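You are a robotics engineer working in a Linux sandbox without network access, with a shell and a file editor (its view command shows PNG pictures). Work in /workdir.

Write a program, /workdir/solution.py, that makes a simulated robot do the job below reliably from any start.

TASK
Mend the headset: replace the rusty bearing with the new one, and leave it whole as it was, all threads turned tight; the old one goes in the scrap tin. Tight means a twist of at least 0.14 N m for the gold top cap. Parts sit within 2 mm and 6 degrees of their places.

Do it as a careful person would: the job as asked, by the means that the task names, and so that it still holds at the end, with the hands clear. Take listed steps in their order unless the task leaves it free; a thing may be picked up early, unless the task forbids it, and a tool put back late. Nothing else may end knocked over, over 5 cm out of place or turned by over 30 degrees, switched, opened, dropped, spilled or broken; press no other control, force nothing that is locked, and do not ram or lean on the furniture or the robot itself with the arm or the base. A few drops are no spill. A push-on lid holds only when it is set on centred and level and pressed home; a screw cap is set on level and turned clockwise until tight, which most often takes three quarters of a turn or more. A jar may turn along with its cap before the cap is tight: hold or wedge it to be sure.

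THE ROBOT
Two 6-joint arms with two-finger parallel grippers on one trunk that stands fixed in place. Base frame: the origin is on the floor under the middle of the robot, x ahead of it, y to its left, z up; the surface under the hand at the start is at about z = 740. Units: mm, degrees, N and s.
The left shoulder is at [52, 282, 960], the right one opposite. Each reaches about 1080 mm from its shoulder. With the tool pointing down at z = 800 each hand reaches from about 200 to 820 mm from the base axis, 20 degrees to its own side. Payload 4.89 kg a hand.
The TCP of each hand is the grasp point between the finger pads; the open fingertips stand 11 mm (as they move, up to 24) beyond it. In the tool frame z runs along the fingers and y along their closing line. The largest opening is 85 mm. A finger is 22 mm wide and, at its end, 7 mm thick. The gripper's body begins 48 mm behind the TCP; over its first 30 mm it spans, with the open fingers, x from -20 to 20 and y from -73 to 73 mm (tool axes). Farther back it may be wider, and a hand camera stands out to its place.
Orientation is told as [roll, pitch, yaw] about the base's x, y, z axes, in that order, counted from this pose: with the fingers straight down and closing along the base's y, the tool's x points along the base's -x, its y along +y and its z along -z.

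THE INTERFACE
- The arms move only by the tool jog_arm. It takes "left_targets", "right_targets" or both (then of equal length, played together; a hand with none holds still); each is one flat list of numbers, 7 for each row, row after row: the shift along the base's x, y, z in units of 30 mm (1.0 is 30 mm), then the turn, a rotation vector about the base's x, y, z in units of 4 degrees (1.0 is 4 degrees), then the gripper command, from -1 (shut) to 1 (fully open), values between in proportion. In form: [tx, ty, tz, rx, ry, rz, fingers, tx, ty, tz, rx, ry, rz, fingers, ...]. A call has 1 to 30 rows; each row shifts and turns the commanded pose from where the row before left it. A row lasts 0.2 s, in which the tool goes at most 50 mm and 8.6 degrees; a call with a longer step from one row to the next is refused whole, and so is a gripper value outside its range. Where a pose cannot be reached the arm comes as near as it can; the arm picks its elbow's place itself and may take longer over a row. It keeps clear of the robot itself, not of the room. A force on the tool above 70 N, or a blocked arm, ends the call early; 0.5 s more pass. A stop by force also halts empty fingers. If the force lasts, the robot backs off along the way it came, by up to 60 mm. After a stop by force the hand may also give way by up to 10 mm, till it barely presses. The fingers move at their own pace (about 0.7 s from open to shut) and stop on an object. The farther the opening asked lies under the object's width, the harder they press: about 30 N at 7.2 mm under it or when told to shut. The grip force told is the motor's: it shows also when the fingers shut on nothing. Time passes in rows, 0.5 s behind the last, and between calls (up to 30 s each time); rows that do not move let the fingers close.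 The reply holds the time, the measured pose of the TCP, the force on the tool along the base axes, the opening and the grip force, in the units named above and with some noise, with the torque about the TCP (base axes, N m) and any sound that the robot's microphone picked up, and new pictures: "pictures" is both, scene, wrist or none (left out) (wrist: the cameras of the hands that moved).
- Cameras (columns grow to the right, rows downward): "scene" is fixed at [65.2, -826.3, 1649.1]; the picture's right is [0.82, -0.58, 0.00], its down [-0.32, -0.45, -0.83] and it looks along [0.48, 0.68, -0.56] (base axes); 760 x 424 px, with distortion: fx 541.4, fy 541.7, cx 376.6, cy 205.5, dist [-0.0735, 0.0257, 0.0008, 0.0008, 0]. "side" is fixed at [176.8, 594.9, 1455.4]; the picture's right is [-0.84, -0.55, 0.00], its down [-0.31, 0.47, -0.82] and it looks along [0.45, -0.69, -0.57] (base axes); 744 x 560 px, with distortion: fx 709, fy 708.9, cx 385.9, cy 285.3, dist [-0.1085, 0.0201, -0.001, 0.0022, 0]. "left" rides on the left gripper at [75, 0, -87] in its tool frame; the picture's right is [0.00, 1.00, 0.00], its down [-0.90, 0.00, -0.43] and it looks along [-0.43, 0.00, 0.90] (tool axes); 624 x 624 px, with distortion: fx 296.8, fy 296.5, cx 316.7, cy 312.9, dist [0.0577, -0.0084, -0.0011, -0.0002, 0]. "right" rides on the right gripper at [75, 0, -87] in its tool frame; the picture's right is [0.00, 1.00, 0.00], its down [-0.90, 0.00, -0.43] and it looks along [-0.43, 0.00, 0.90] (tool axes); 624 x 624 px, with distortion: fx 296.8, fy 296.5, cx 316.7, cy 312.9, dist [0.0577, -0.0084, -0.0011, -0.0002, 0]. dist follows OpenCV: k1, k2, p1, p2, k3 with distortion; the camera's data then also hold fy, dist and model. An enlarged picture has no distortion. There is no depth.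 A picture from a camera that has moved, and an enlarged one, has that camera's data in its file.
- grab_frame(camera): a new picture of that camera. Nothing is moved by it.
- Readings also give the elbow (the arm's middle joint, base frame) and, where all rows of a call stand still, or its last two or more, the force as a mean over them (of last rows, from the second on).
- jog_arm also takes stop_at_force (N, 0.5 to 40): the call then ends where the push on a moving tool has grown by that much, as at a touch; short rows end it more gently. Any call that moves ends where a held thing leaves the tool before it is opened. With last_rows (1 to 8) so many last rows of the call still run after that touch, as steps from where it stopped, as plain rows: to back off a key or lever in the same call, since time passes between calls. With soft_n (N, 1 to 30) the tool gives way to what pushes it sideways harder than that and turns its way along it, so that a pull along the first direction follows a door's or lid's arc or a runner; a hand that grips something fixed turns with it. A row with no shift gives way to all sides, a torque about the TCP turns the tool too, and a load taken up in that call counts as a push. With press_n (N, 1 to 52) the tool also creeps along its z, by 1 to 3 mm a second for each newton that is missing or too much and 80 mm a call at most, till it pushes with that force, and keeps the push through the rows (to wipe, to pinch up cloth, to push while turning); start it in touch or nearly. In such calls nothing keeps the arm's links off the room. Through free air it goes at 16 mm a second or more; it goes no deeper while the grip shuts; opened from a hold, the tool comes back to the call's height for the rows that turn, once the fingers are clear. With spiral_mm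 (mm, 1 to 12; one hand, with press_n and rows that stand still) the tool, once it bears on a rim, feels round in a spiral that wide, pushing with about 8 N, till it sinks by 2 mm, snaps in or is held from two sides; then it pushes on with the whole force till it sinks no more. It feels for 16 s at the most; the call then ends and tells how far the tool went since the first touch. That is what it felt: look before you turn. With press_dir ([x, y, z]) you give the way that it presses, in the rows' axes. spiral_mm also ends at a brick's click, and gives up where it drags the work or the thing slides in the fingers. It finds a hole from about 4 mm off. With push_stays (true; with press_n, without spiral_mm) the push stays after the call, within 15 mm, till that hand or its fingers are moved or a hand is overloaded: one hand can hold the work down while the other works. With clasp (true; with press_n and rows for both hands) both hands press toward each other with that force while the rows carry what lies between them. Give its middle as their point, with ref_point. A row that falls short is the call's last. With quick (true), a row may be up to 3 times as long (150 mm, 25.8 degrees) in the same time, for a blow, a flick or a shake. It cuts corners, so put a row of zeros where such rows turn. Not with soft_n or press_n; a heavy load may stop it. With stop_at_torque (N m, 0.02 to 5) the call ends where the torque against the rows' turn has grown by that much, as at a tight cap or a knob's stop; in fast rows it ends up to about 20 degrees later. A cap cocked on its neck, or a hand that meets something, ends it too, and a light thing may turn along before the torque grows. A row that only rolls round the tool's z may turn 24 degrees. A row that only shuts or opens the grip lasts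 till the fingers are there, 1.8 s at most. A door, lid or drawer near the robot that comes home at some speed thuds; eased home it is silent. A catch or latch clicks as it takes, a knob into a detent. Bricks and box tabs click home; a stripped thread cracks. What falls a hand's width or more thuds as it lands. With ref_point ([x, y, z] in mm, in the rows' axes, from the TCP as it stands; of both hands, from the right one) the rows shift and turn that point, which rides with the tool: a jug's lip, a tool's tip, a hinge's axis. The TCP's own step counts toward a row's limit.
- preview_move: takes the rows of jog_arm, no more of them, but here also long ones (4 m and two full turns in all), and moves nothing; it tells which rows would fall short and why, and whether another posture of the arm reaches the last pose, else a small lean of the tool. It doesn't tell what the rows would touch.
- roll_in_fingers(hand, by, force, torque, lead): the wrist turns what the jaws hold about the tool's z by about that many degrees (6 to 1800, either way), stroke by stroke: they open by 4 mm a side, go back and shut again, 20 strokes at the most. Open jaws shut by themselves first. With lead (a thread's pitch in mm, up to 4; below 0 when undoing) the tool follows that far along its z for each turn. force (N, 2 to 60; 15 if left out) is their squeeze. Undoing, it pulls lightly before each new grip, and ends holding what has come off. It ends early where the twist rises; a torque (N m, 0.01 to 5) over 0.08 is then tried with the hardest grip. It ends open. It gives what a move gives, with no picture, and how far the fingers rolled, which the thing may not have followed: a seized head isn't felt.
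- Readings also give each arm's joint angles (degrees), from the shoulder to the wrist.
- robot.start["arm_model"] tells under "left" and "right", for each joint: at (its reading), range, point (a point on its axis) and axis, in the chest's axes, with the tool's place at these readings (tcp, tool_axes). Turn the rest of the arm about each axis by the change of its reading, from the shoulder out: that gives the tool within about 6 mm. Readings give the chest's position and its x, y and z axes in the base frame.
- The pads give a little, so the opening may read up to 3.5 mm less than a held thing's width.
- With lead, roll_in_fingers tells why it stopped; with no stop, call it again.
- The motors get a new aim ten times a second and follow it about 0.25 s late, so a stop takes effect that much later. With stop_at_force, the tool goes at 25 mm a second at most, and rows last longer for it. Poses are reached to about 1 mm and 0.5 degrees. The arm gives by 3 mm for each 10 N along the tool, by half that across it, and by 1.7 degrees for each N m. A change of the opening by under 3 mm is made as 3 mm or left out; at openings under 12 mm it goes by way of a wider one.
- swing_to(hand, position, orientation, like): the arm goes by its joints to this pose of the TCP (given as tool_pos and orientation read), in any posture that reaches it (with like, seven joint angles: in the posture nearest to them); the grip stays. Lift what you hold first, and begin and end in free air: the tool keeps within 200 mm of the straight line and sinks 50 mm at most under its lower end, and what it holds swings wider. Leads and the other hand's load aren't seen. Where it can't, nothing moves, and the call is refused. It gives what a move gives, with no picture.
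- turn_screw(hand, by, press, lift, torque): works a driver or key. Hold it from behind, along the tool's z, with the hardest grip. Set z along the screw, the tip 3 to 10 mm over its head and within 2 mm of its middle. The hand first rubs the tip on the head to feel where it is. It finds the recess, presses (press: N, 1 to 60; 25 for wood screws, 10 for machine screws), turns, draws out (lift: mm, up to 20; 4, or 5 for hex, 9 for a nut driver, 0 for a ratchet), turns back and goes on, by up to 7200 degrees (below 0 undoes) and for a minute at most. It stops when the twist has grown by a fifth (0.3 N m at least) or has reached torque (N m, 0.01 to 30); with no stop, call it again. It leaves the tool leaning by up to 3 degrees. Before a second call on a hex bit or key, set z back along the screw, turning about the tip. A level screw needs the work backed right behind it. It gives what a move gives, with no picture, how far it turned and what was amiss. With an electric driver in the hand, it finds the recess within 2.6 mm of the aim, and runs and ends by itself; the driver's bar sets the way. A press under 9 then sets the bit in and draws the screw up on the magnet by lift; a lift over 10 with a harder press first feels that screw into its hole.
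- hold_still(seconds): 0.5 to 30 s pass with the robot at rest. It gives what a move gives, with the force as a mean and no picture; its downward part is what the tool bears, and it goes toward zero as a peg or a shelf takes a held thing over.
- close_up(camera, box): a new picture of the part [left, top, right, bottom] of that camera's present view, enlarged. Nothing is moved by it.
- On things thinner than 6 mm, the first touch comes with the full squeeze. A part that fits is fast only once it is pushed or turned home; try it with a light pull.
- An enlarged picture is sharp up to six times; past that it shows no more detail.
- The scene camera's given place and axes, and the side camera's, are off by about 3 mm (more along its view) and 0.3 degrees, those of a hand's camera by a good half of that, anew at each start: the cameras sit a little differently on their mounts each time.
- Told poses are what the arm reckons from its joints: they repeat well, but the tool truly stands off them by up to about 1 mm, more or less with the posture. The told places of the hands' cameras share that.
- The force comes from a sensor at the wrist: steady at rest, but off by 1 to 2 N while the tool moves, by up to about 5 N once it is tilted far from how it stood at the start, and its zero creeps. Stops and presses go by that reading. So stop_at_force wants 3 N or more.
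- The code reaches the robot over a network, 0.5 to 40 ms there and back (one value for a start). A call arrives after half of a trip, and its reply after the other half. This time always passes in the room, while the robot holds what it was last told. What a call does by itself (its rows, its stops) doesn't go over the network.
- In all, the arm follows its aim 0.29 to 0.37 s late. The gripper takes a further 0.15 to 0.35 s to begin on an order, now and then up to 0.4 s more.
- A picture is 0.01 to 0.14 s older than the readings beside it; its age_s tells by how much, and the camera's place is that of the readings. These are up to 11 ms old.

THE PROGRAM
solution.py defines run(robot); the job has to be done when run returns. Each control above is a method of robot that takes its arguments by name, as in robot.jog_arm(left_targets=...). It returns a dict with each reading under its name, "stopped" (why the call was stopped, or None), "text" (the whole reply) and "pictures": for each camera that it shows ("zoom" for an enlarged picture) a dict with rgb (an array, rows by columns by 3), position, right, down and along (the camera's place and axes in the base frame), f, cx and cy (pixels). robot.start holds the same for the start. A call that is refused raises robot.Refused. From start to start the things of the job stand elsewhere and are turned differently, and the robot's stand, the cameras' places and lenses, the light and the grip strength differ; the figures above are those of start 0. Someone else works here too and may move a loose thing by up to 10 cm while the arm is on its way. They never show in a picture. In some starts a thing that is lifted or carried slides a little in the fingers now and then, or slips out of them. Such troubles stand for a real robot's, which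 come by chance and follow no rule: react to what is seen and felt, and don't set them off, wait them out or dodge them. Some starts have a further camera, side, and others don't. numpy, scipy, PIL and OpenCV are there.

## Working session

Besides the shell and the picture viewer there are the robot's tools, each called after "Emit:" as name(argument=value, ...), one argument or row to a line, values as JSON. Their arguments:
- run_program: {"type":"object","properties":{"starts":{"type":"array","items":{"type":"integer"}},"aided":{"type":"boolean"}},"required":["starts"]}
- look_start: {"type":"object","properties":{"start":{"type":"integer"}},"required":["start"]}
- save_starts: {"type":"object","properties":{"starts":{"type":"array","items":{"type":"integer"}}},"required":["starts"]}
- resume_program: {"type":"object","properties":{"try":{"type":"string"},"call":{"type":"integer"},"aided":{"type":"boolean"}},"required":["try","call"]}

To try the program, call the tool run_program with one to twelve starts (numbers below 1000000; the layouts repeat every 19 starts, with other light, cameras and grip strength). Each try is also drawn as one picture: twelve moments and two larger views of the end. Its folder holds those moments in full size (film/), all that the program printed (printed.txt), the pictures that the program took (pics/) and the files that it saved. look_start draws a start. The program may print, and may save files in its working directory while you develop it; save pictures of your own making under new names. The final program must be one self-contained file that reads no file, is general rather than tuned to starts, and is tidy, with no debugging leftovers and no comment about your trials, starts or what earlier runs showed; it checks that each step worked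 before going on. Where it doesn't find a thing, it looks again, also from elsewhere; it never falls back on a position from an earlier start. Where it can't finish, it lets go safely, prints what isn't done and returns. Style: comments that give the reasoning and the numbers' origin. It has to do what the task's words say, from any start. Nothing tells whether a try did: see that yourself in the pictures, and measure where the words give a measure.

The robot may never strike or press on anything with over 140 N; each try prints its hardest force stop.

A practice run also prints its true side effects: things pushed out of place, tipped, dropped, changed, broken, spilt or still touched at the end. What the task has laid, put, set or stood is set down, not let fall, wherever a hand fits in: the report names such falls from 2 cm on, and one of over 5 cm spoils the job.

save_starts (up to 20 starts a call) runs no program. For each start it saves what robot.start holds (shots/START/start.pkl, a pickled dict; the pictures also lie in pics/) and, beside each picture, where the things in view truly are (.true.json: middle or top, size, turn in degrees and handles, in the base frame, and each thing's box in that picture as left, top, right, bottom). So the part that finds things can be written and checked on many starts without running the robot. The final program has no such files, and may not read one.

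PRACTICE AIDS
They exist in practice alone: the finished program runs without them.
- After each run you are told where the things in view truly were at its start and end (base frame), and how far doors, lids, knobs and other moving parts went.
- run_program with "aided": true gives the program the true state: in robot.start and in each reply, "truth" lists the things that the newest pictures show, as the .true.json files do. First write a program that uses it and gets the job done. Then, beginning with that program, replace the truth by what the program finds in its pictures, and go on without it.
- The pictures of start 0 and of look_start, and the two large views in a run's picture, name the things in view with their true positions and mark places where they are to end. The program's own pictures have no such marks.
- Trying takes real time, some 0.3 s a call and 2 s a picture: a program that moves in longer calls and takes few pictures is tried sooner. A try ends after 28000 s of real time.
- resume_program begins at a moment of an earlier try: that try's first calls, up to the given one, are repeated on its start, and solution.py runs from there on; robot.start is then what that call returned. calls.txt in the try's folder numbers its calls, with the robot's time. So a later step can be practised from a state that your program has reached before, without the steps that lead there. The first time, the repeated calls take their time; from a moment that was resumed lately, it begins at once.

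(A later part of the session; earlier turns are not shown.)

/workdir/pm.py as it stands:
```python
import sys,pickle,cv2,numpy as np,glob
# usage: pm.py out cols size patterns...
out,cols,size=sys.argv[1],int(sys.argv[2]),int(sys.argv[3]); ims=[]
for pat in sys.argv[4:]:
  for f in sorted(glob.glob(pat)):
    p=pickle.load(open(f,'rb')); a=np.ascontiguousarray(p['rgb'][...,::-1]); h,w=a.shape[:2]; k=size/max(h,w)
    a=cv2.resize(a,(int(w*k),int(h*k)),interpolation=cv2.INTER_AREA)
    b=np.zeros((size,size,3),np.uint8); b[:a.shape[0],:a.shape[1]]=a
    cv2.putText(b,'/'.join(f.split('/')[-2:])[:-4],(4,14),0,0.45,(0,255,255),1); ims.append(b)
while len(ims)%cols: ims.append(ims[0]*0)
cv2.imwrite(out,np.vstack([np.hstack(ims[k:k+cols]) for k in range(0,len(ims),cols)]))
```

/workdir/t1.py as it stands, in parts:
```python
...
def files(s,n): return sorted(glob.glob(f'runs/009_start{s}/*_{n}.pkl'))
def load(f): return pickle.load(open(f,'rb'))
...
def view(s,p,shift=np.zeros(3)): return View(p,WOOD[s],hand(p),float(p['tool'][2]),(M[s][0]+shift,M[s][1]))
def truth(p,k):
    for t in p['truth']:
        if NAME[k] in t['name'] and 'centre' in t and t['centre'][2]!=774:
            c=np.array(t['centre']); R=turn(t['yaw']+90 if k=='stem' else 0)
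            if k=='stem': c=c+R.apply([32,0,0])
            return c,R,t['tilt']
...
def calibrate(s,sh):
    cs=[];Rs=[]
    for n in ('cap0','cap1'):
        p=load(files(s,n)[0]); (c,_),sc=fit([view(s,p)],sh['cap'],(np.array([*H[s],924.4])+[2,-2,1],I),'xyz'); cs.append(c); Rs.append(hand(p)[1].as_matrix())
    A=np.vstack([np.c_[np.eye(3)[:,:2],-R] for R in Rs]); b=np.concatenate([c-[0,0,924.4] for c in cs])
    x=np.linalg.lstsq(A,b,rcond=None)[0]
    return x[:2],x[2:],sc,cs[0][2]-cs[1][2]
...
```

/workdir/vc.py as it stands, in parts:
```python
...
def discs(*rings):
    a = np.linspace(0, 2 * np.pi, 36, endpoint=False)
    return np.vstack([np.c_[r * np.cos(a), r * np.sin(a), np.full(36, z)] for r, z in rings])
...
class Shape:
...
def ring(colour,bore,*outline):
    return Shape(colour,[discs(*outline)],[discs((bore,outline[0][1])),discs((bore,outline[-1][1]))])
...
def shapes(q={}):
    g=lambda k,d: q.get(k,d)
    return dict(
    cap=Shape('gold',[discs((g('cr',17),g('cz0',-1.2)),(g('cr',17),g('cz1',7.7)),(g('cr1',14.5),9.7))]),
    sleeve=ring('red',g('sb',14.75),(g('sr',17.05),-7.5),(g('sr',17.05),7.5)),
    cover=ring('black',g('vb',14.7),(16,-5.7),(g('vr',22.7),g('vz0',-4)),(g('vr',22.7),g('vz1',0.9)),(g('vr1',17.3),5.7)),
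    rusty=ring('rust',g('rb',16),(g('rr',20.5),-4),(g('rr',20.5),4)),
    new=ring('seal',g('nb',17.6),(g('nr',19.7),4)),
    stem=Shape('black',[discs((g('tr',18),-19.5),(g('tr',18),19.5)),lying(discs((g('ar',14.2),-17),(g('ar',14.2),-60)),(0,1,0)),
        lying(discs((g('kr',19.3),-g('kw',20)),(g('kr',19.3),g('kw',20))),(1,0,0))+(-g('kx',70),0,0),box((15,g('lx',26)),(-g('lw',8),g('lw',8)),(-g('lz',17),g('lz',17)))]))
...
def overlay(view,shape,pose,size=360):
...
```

View /workdir/v/a.png

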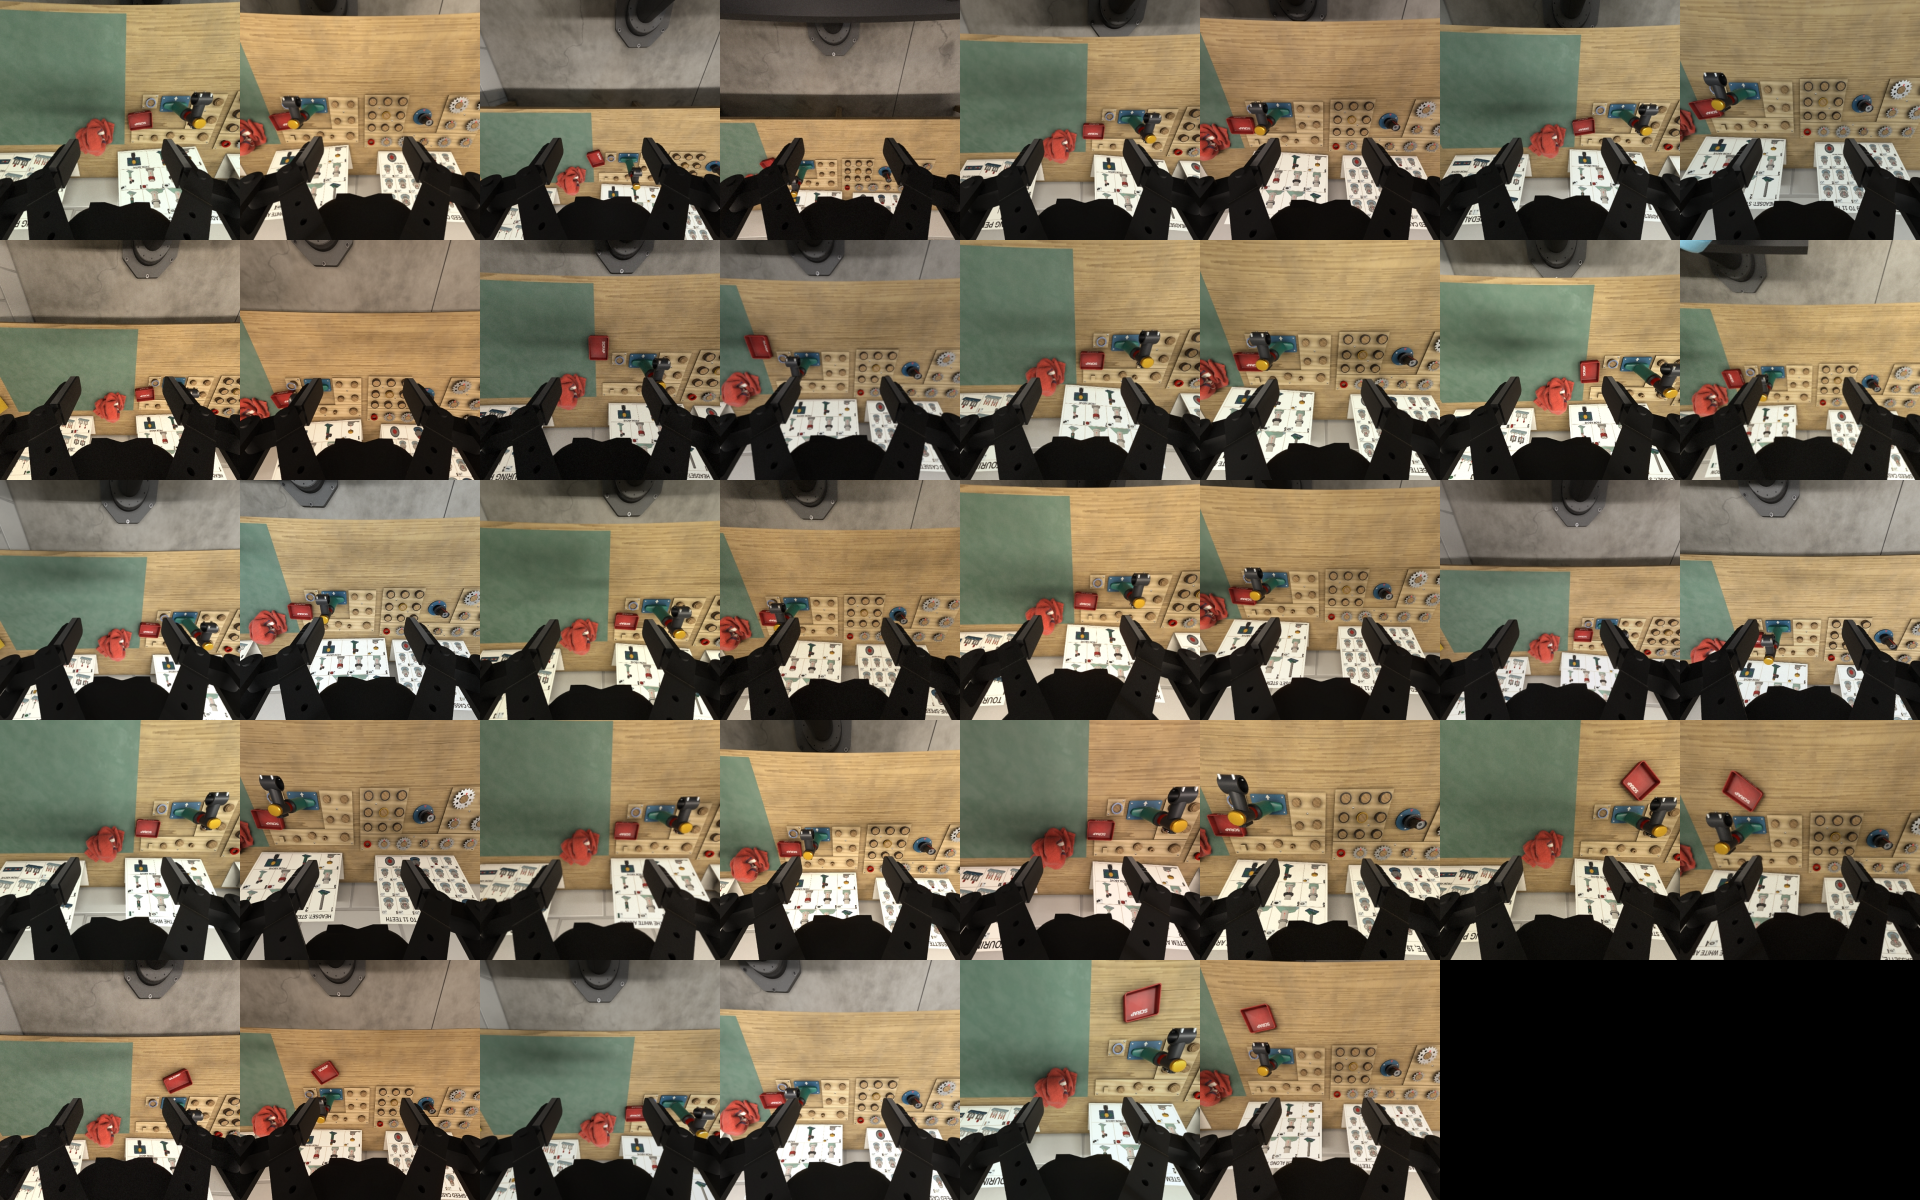

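```bash
cd /workdir && cat > t5.py <<'EOF'
from t1 import *
sh=shapes(); ims=[]
for s,n in ((3,'cover_held'),(3,'cover_carried'),(3,'cover_put'),(16,'cover_held'),(16,'cover_carried'),(16,'cover_put')):
    CE=calibrate(s,sh)
    p=load(files(s,n)[-1]); c,R,ti=truth(p,'cover'); v=view(s,p,CE[1])
    if n=='cover_put': c[2]=745.7
    print(n,c,c-p['tool'][0])
    v.rgb=(255*(v.rgb/255.)**0.5).astype(np.uint8)
    ims.append(overlay(v,sh['cover'],(c,R),600))
cv2.imwrite('v/a.png',np.vstack([np.hstack(ims[:3]),np.hstack(ims[3:])]))
EOF
python3 t5.py; nproc
```

```text
cover_held [465. 225. 776.] [  0.    0.1 -17. ]
cover_carried [465. 225. 754.] [ -0.3   0.  -16.5]
cover_put [465.  225.  745.7] [  0.6   0.6 -51.1]
cover_held [ 665. -145.  776.] [ -0.6  -0.3 -16.7]
cover_carried [ 665. -145.  755.] [ -0.1   0.3 -15.3]
cover_put [ 665.  -145.   745.7] [ -0.1   0.3 -51.1]
2
```

View /workdir/v/a.png

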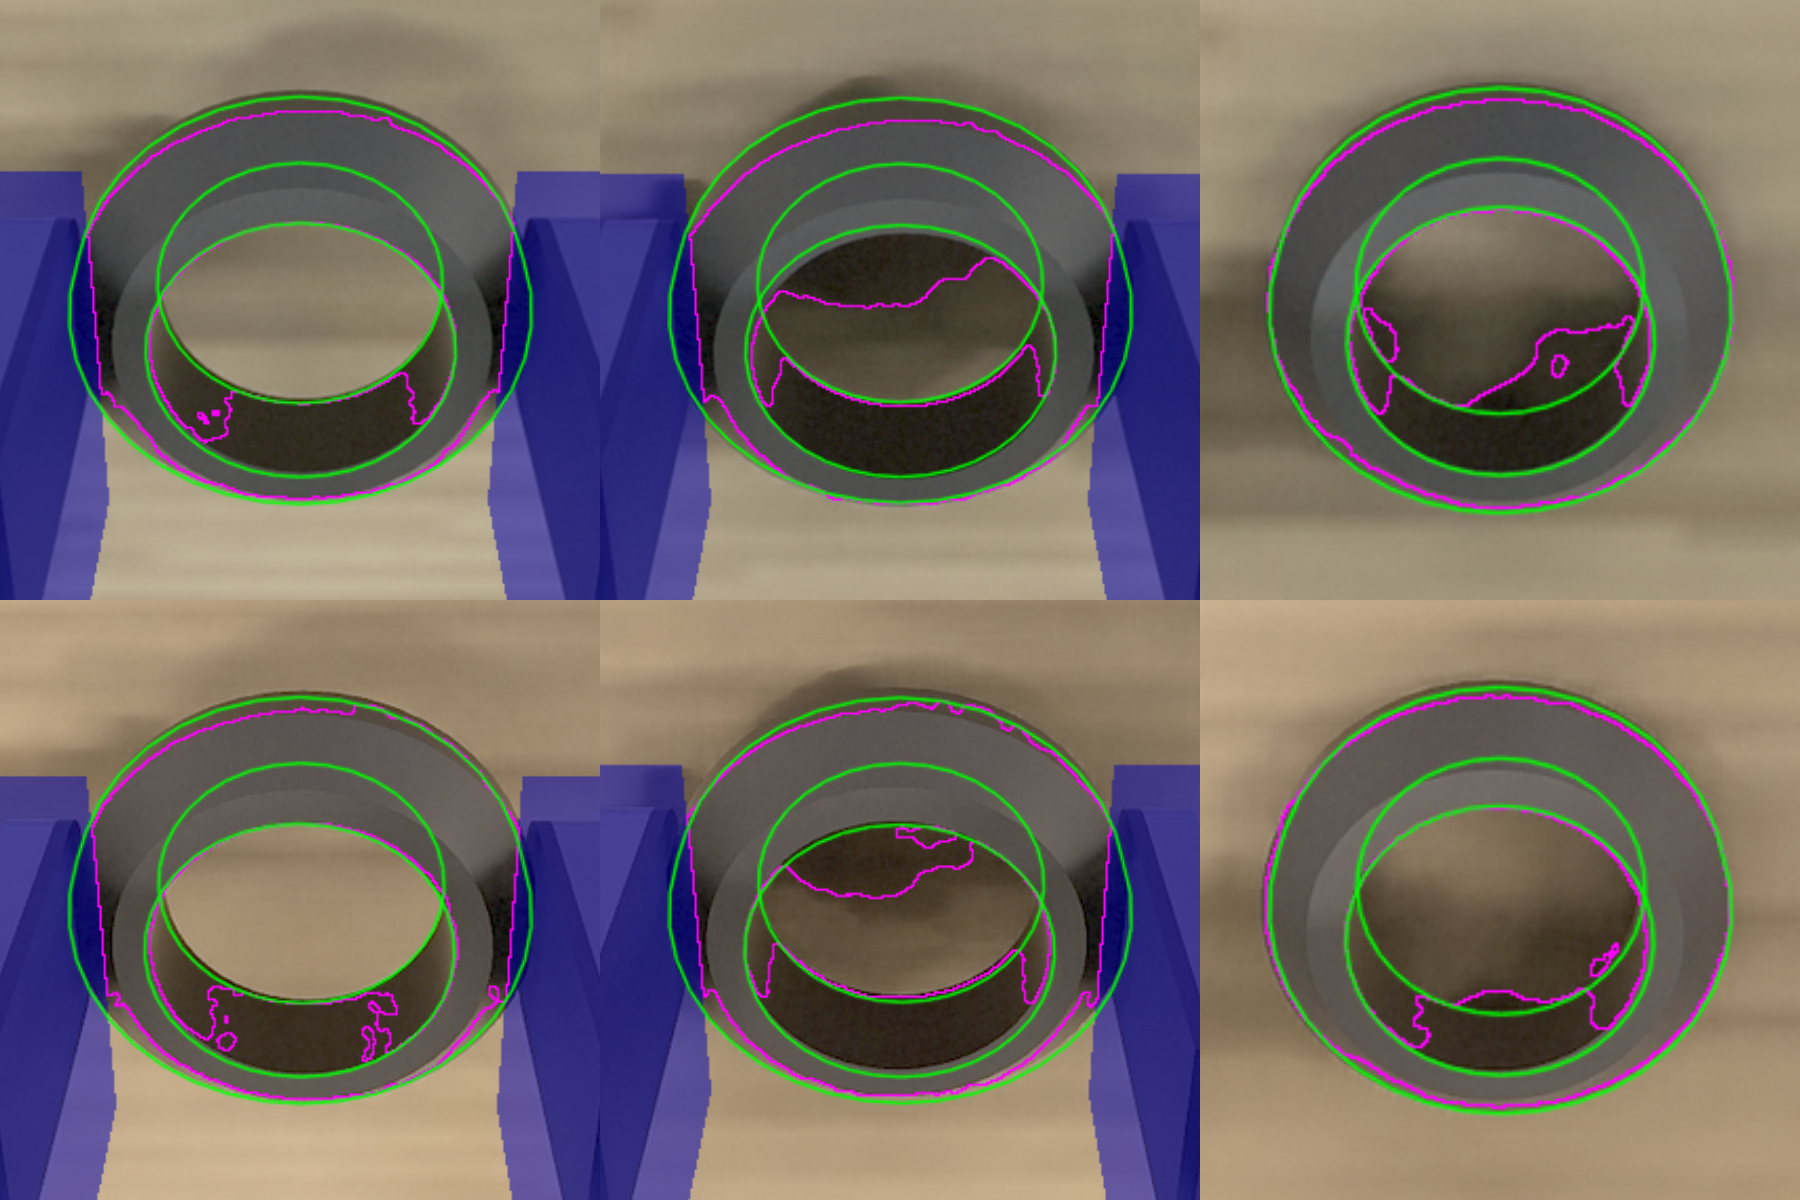

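```bash
cd /workdir && python3 - <<'EOF'
s=open('vc.py').read()
s=s.replace("    'rust':","    'grey': lambda u, v, l: (v > 0.15) & (u > -0.3) & (u < 0.15) & (l < -0.15),\n    'rust':")
s=s.replace("cover=ring('black',g('vb',14.7),(16,-5.7),(g('vr',22.7),g('vz0',-4)),(g('vr',22.7),g('vz1',0.9)),(g('vr1',17.3),5.7)),",
"cover=Shape('grey',[discs((g('vr',22.7),g('vz1',0.9)),(g('vr1',17.3),5.7))],[discs((g('vb',14.7),5.7))]),")
open('vc.py','w').write(s)
EOF
python3 t4.py "{}" cover; python3 t4.py "dict(vr=22.5,vz1=0.5,vb=14.6)" cover;  python3 t4.py "dict(vr=22.5,vz1=0,vb=14.5)" cover
```

```text
H err [[ 0.27 -0.05  0.   -0.07 -0.28 -0.48  0.15 -0.12]
 [ 0.19 -0.15  0.03  0.81  0.12 -0.05  0.06 -0.1 ]]
cover  held    8 med [-0.77  0.24  0.54  0.22  1.28 -0.02  0.96] sd [0.61 0.31 0.27 0.44 0.21 0.01] min 0.95
cover  carried 8 med [ 0.23  0.25 -0.85  0.17  1.56  0.    0.91] sd [0.51 0.35 0.79 0.36 0.44 0.02] min 0.84
cover  put     8 med [-0.15  0.08 -0.34  1.26  2.06  0.    0.96] sd [0.54 0.4  0.6  0.56 0.24 0.01] min 0.93
cover  above   8 med [-0.14  0.26 -0.75  1.5   2.07  0.01  0.96] sd [0.5  0.35 0.5  0.52 0.18 0.01] min 0.95
H err [[ 0.27 -0.05  0.   -0.07 -0.28 -0.48  0.15 -0.12]
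 [ 0.19 -0.15  0.03  0.81  0.12 -0.05  0.06 -0.1 ]]
cover  held    8 med [-0.89  0.22  0.86  0.26  0.47 -0.01  0.97] sd [0.61 0.32 0.28 0.37 0.22 0.01] min 0.96
cover  carried 8 med [ 0.05  0.26 -0.37  0.07  0.91 -0.    0.91] sd [0.48 0.35 0.7  0.44 0.51 0.02] min 0.84
cover  put     8 med [-0.64  0.07  0.79  1.27  1.71  0.01  0.96] sd [0.53 0.39 0.57 0.57 0.22 0.01] min 0.92
cover  above   8 med [-0.62  0.25  0.42  1.5   1.66  0.02  0.96] sd [0.49 0.34 0.5  0.52 0.18 0.01] min 0.95
H err [[ 0.27 -0.05  0.   -0.07 -0.28 -0.48  0.15 -0.12]
 [ 0.19 -0.15  0.03  0.81  0.12 -0.05  0.06 -0.1 ]]
cover  held    8 med [-0.72  0.22  0.83  0.22 -0.17  0.    0.97] sd [0.65 0.31 0.37 0.36 0.24 0.01] min 0.97
cover  carried 8 med [-0.55  0.27  0.75 -0.02  1.83 -0.01  0.92] sd [0.46 0.35 0.58 0.49 0.99 0.02] min 0.84
cover  put     8 med [-0.55  0.07  0.93  1.29  1.04  0.02  0.97] sd [0.52 0.4  0.55 0.57 0.22 0.01] min 0.93
cover  above   8 med [-0.54  0.25  0.59  1.49  1.    0.02  0.96] sd [0.49 0.34 0.49 0.52 0.16 0.01] min 0.96
```

View /workdir/v/a.png

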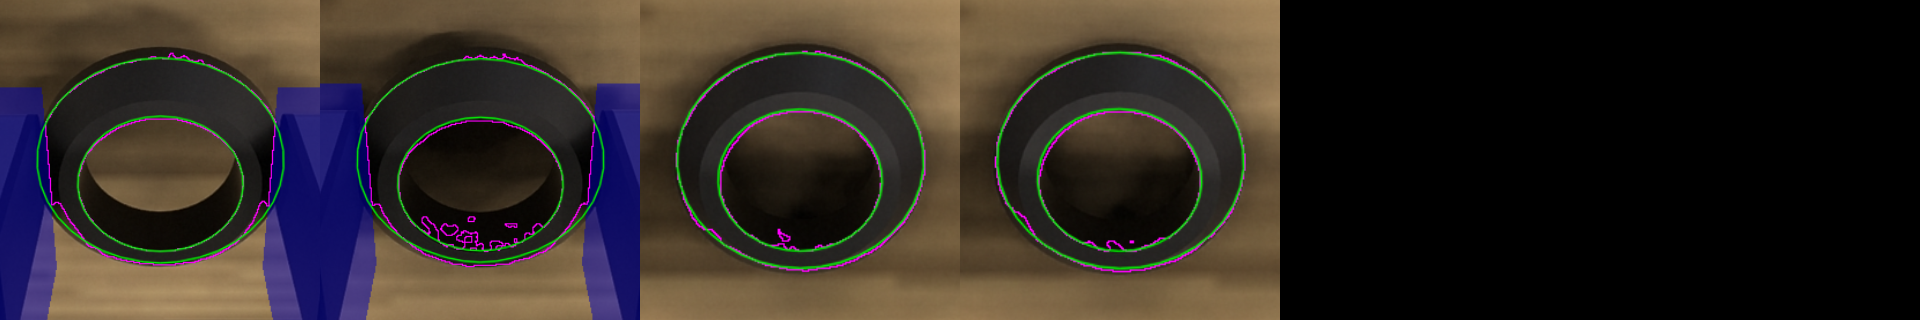

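```bash
cd /workdir && tail -n 45 solution.py; cut -c1-170 runs/009_start3/printed.txt | head -50; python3 pm.py v/a.png 4 480 'runs/009_start3/*survey.pkl' 'runs/009_start3/*cap0.pkl' 'runs/009_start3/*cap_put.pkl' 'runs/009_start3/*new_above.pkl' 'runs/009_start4/*survey.pkl' 'runs/009_start4/*rusty_put.pkl' 'runs/009_start3/*stem_above.pkl' 'runs/009_start3/*new_fitted.pkl'
```

```text
        return s.last
    def go(s,*ps,o=None,w=None,step=40,hold=0,**kw):
        if w is not None: s.g=w/42.5-1
        rows=[]; p0=s.p; R0=s.R
        for p in ps:
            p=np.array(p,float); R=R0 if o is None else (o if isinstance(o,Rot) else rot(o))
            d=p-p0; rv=np.degrees((R*R0.inv()).as_rotvec())
            n=int(max(1,np.ceil(np.linalg.norm(d)/step),np.ceil(np.linalg.norm(rv)/8)))
            rows+=[list(d/n/30)+list(rv/n/4)+[s.g]]*n; p0=p; R0=R
        rows+=[[0]*6+[s.g]]*hold
        while rows:
            s.jog(rows[:30],**kw); rows=rows[30:]
            if s.last['stopped']: break
        return s.last['stopped']
    def dz(s,d,**kw): return s.go(s.p+[0,0,d],**kw)
    def roll(s,deg,dz=0,step=23.9,**kw):
        n=int(np.ceil(abs(deg)/step))
        return s.jog([[0,0,dz/n/30,0,0,deg/n/4,s.g]]*n,**kw)['stopped']
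    def j6(s,to): 
        d=s.get('joint angles')[-1]-to
        return d if s.h=='right' else d
    def width(s,w):
        s.g=float(np.clip(w/85*2-1,-1,1)); return s.jog([[0]*6+[s.g]])
    def pic(s,name,box=None):
        r=s.r.grab_frame(camera=s.h) if box is None else s.r.close_up(camera=s.h,box=box)
        p=r['pictures'][s.h if box is None else 'zoom']; p['tool']=(s.get('tool_pos'),s.get('orientation'),s.get('gripper_width')); p['truth']=r.get('truth')
        s.n+=1; pickle.dump(p,open(f'{s.n:02d}_{name}.pkl','wb')); return r
def find(r,name):
    for t in r.get('truth',[]):
        if name in t['name'] and 'centre' in t and not (t['name']=='new bearing' and t['centre'][2]==774 and t['yaw']==-90 and t['foot_top_z']==[770,778]): return t
PART=dict(cap=('gold top cap',34,914.8,10.2),stem=('black stem',37,883,5),sleeve=('red steerer',34,868,1),cover=('bearing cover',46,856.6,-0.6),rusty=('rusty',41,851,4.5),new=('new bearing',41,851,0.5))
Z=[156,156,468,468]

def run(robot):
    H=np.array(find(robot.start,'top cap')['centre'][:2])
    a=Arm(robot,'right'); b=Arm(robot,'left')
    b.go([380,560,1200]); a.last=b.last
    R=rot([0,0,90])*rot([0,-64.5,0]); a.go([H[0],H[1]-160,1100],o=rot([0,0,90])); 
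    for n,(x,z,box) in enumerate(((-35,895,[190,110,434,354]),(0,865,[250,250,374,374]),(0,928,[250,250,374,374]),(-70,903,[230,230,394,394]))):
        cam=np.array([H[0]+x,H[1]-230,z-(45 if n==0 else 0)]); a.go(cam-R.apply([-75,0,87]),o=R); a.last=robot.hold_still(seconds=0.5); a.show('')
        r=a.pic(f'side{n}',box)
    print({k:v for k,v in r.items() if k not in('pictures','truth','text')}); print(r['text'][:900])
    r=robot.close_up(camera='right',box=[0,0,624,624]); print({k:v for k,v in r['pictures']['zoom'].items() if k!='rgb'})
    r=robot.preview_move(right_targets=[20,0,0,0,0,0,1]); print({k:v for k,v in r.items() if k not in('pictures','truth')})
    print(robot.start['arm_model'])
hand left {'left': np.float64(638.3714711601492), 'right': np.float64(884.4228798416111)}
  11.7 touch cap [604.9 224.8 957.9] e [0. 0. 0.] o [0.  0.1 0. ] F [-1.  0.  1.] Tz 0.01 w 0.0 j6 6.3 stopped in row 7 (left hand): the force on the tool changed by as m
sg -1.0
  24.4 turned [604.7 225.2 949.7] e [-0.1  0.2 -0.1] o [ -0.2   0.  158.5] F [-0.5 -0.7  0.4] Tz -0.03 w 34.6 j6 164.9 
  35.2 turned [605.2 225.1 950.8] e [ 0.1 -0.   0. ] o [  0.1   0.  158.5] F [-0.1  0.6  0.6] Tz -0.03 w 34.3 j6 164.7 
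  46.9 turned [605.  225.2 951.4] e [-0.   0.   0.1] o [  0.1  -0.1 158.7] F [-0.6  0.2 -0.9] Tz 0.0 w 34.3 j6 164.9 
  58.2 turned [605.  225.  952.1] e [-0.2 -0.1  0.1] o [ -0.1   0.  158.6] F [-0.1  0.3 -2.3] Tz -0.04 w 34.6 j6 164.9 
  69.5 turned [604.9 224.9 953.3] e [-0.   0.  -0.2] o [  0.1   0.1 158.6] F [-0.2 -0.2  0.1] Tz -0.01 w 34.3 j6 164.9 
  70.5 pull [605.1 225.1 956.4] e [ 0.1  0.1 -0. ] o [  0.1   0.1 158.6] F [ 0.  -0.5  0.1] Tz -0.01 w 34.3 j6 164.8 
       cap held rel [  0.5  -0.1 -25.5] abs [605.0, 225.0, 941.0] -39.0 0
       cap carried rel [  4.4   2.4 -20.6] abs [532.0, 169.0, 918.0] -47.0 24
  79.8 down [528.3 166.7 918.8] e [0.3 0.1 0.1] o [ 6.4 -6.6  0.2] F [-0.4  0.1  1.1] Tz 0.01 w 33.9 j6 17.9 
       cap put rel [  -5.5    3.2 -211.9] abs [523.0, 170.0, 741.0] -47.0 0
       stem above rel [-32.3  -0.3 -66.7] abs [573.0, 225.0, 903.0] -89.0 1
  86.9 shut stem [604.7 224.9 911.9] e [-0.1 -0.   0.2] o [0.4 0.  0. ] F [-0.3  0.2  1.6] Tz 0.0 w 36.8 j6 6.4 
  88.4 lifted [605.1 224.3 958.7] e [ 0.1 -0.4 -0.1] o [0.4 0.  0. ] F [-0.2  0.  -0.8] Tz -0.02 w 36.8 j6 6.5 
       stem held rel [-32.1  -0.3  -8.7] abs [573.0, 224.0, 950.0] -90.0 1
       stem carried rel [-32.2   0.1  -9.1] abs [433.0, 140.0, 768.0] -90.0 1
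  94.5 down [465.6 139.7 769.3] e [0. 0. 0.] o [ 0.3  0.3 -0.1] F [-0.1 -0.7 -0.7] Tz -0.01 w 36.8 j6 19.0 stopped in row 6 (left hand): the force on the tool changed by 
       stem put rel [-30.9  -1.4 -43.9] abs [434.0, 139.0, 760.0] -90.0 0
       sleeve above rel [ -0.4   0.2 -94. ] abs [605.0, 225.0, 876.0] -89.0 0
 102.6 shut sleeve [604.6 224.9 893. ] e [-0.1  0.   0.1] o [ 0.1 -0.1 -0.1] F [0.1 1.1 1.1] Tz 0.01 w 34.3 j6 6.3 
 104.3 lifted [604.7 224.6 955. ] e [-0.2 -0.2  0. ] o [ 0.1 -0.1 -0.1] F [-0.3 -0.3  0. ] Tz -0.02 w 34.3 j6 6.3 
       sleeve held rel [  0.3   0.4 -17. ] abs [605.0, 225.0, 938.0] -90.0 0
       sleeve carried rel [ -0.1   0.  -17.4] abs [465.0, 310.0, 756.0] -90.0 0
 110.5 down [465.4 310.  764.8] e [0. 0. 0.] o [ 0.1 -0.1 -0.1] F [-0.4 -0.5  1.7] Tz 0.01 w 34.3 j6 -3.4 stopped in row 7 (left hand): the force on the tool changed by a
       sleeve put rel [  0.    0.2 -52.9] abs [465.0, 310.0, 747.0] -90.0 0
       cover above rel [  -0.3    0.3 -106.8] abs [605.0, 225.0, 863.0] -89.0 0
 118.8 shut cover [605.2 225.  878.8] e [0.2 0.2 0.5] o [0. 0. 0.] F [-0.4 -0.1  3. ] Tz 0.01 w 45.5 j6 6.3 
 120.5 lifted [605.  224.9 952. ] e [ 0.  -0.  -0.1] o [0. 0. 0.] F [-0.2  0.1  0.2] Tz -0.02 w 45.5 j6 6.2 
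       cover held rel [  0.    0.1 -16. ] abs [605.0, 225.0, 936.0] -89.0 1
       cover carried rel [ -0.3   0.  -16.5] abs [465.0, 225.0, 754.0] -89.0 1
 126.2 down [465.2 224.9 761.9] e [0. 0. 0.] o [0. 0. 0.] F [ 0.  -0.4  1.6] Tz 0.0 w 45.5 j6 8.3 stopped in row 6 (left hand): the force on the tool changed by as much a
       cover put rel [  0.6   0.6 -50.8] abs [465.0, 225.0, 746.0] -89.0 0
       rusty above rel [  -1.    -0.1 -115.2] abs [605.0, 225.0, 855.0] -89.0 0
 135.8 touch tube [605.3 225.1 876.5] e [0. 0. 0.] o [ 0.   0.1 -0.1] F [-0.2  0.2  1.7] Tz 0.01 w 44.4 j6 6.2 stopped in row 8 (left hand): the force on the tool changed
 138.5 shut rusty [605.4 225.  877. ] e [ 0.  -0.1  0.1] o [ 0.   0.  -0.1] F [-0.1  0.6  1.2] Tz 0.01 w 41.6 j6 6.2 
 140.4 lifted [604.5 224.7 956. ] e [-0.2 -0.2  0. ] o [ 0.   0.  -0.1] F [-0.1 -0.2  0.2] Tz 0.0 w 41.6 j6 6.3 
       rusty held rel [ -0.5   0.3 -22. ] abs [604.0, 225.0, 934.0] -89.0 0
       rusty carried rel [ -0.1  -0.1 -21.3] abs [682.0, 41.0, 757.0] -88.0 0
 147.8 down [682.1  41.4 769.9] e [0. 0. 0.] o [ 0.  -0.1  0.4] F [0.1 0.  1.4] Tz 0.0 w 41.6 j6 21.2 stopped in row 7 (left hand): the force on the tool changed by as mu
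       rusty put rel [ -0.1  -0.5 -56.8] abs [682.0, 41.0, 748.0] -89.0 0
       new above rel [  0.4   0.  -54.9] abs [588.0, 113.0, 762.0] -90.0 0
 159.3 shut new [587.9 113.  781.8] e [-0.   0.   0.1] o [ 0.  -0.1 -0.1] F [-0.6  0.   1.2] Tz 0.0 w 41.3 j6 17.5 
 160.3 lifted [587.8 112.9 811.6] e [-0.1 -0.  -0.1] o [ 0.  -0.1 -0.1] F [ 0.3 -0.1  0.2] Tz -0.01 w 41.3 j6 17.5 
       new held rel [  0.2   0.1 -19.6] abs [588.0, 113.0, 792.0] -90.0 0
       new over rel [ -0.1  -0.1 -19.2] abs [605.0, 225.0, 935.0] -90.0 0
 162.8 over [605.1 225.1 954.2] e [0.  0.  0.2] o [-0.1 -0.1 -0.1] F [-0.2 -0.3  0.5] Tz 0.01 w 41.3 j6 6.2 
 167.1 slid on [605.8 224.8 877.5] e [0. 0. 0.] o [-0.1 -0.5 -0.1] F [-0.6 -0.1  2.1] Tz -0.01 w 41.3 j6 6.2 stopped in row 17 (left hand): the force on the tool changed 
      bottom 853.7
```

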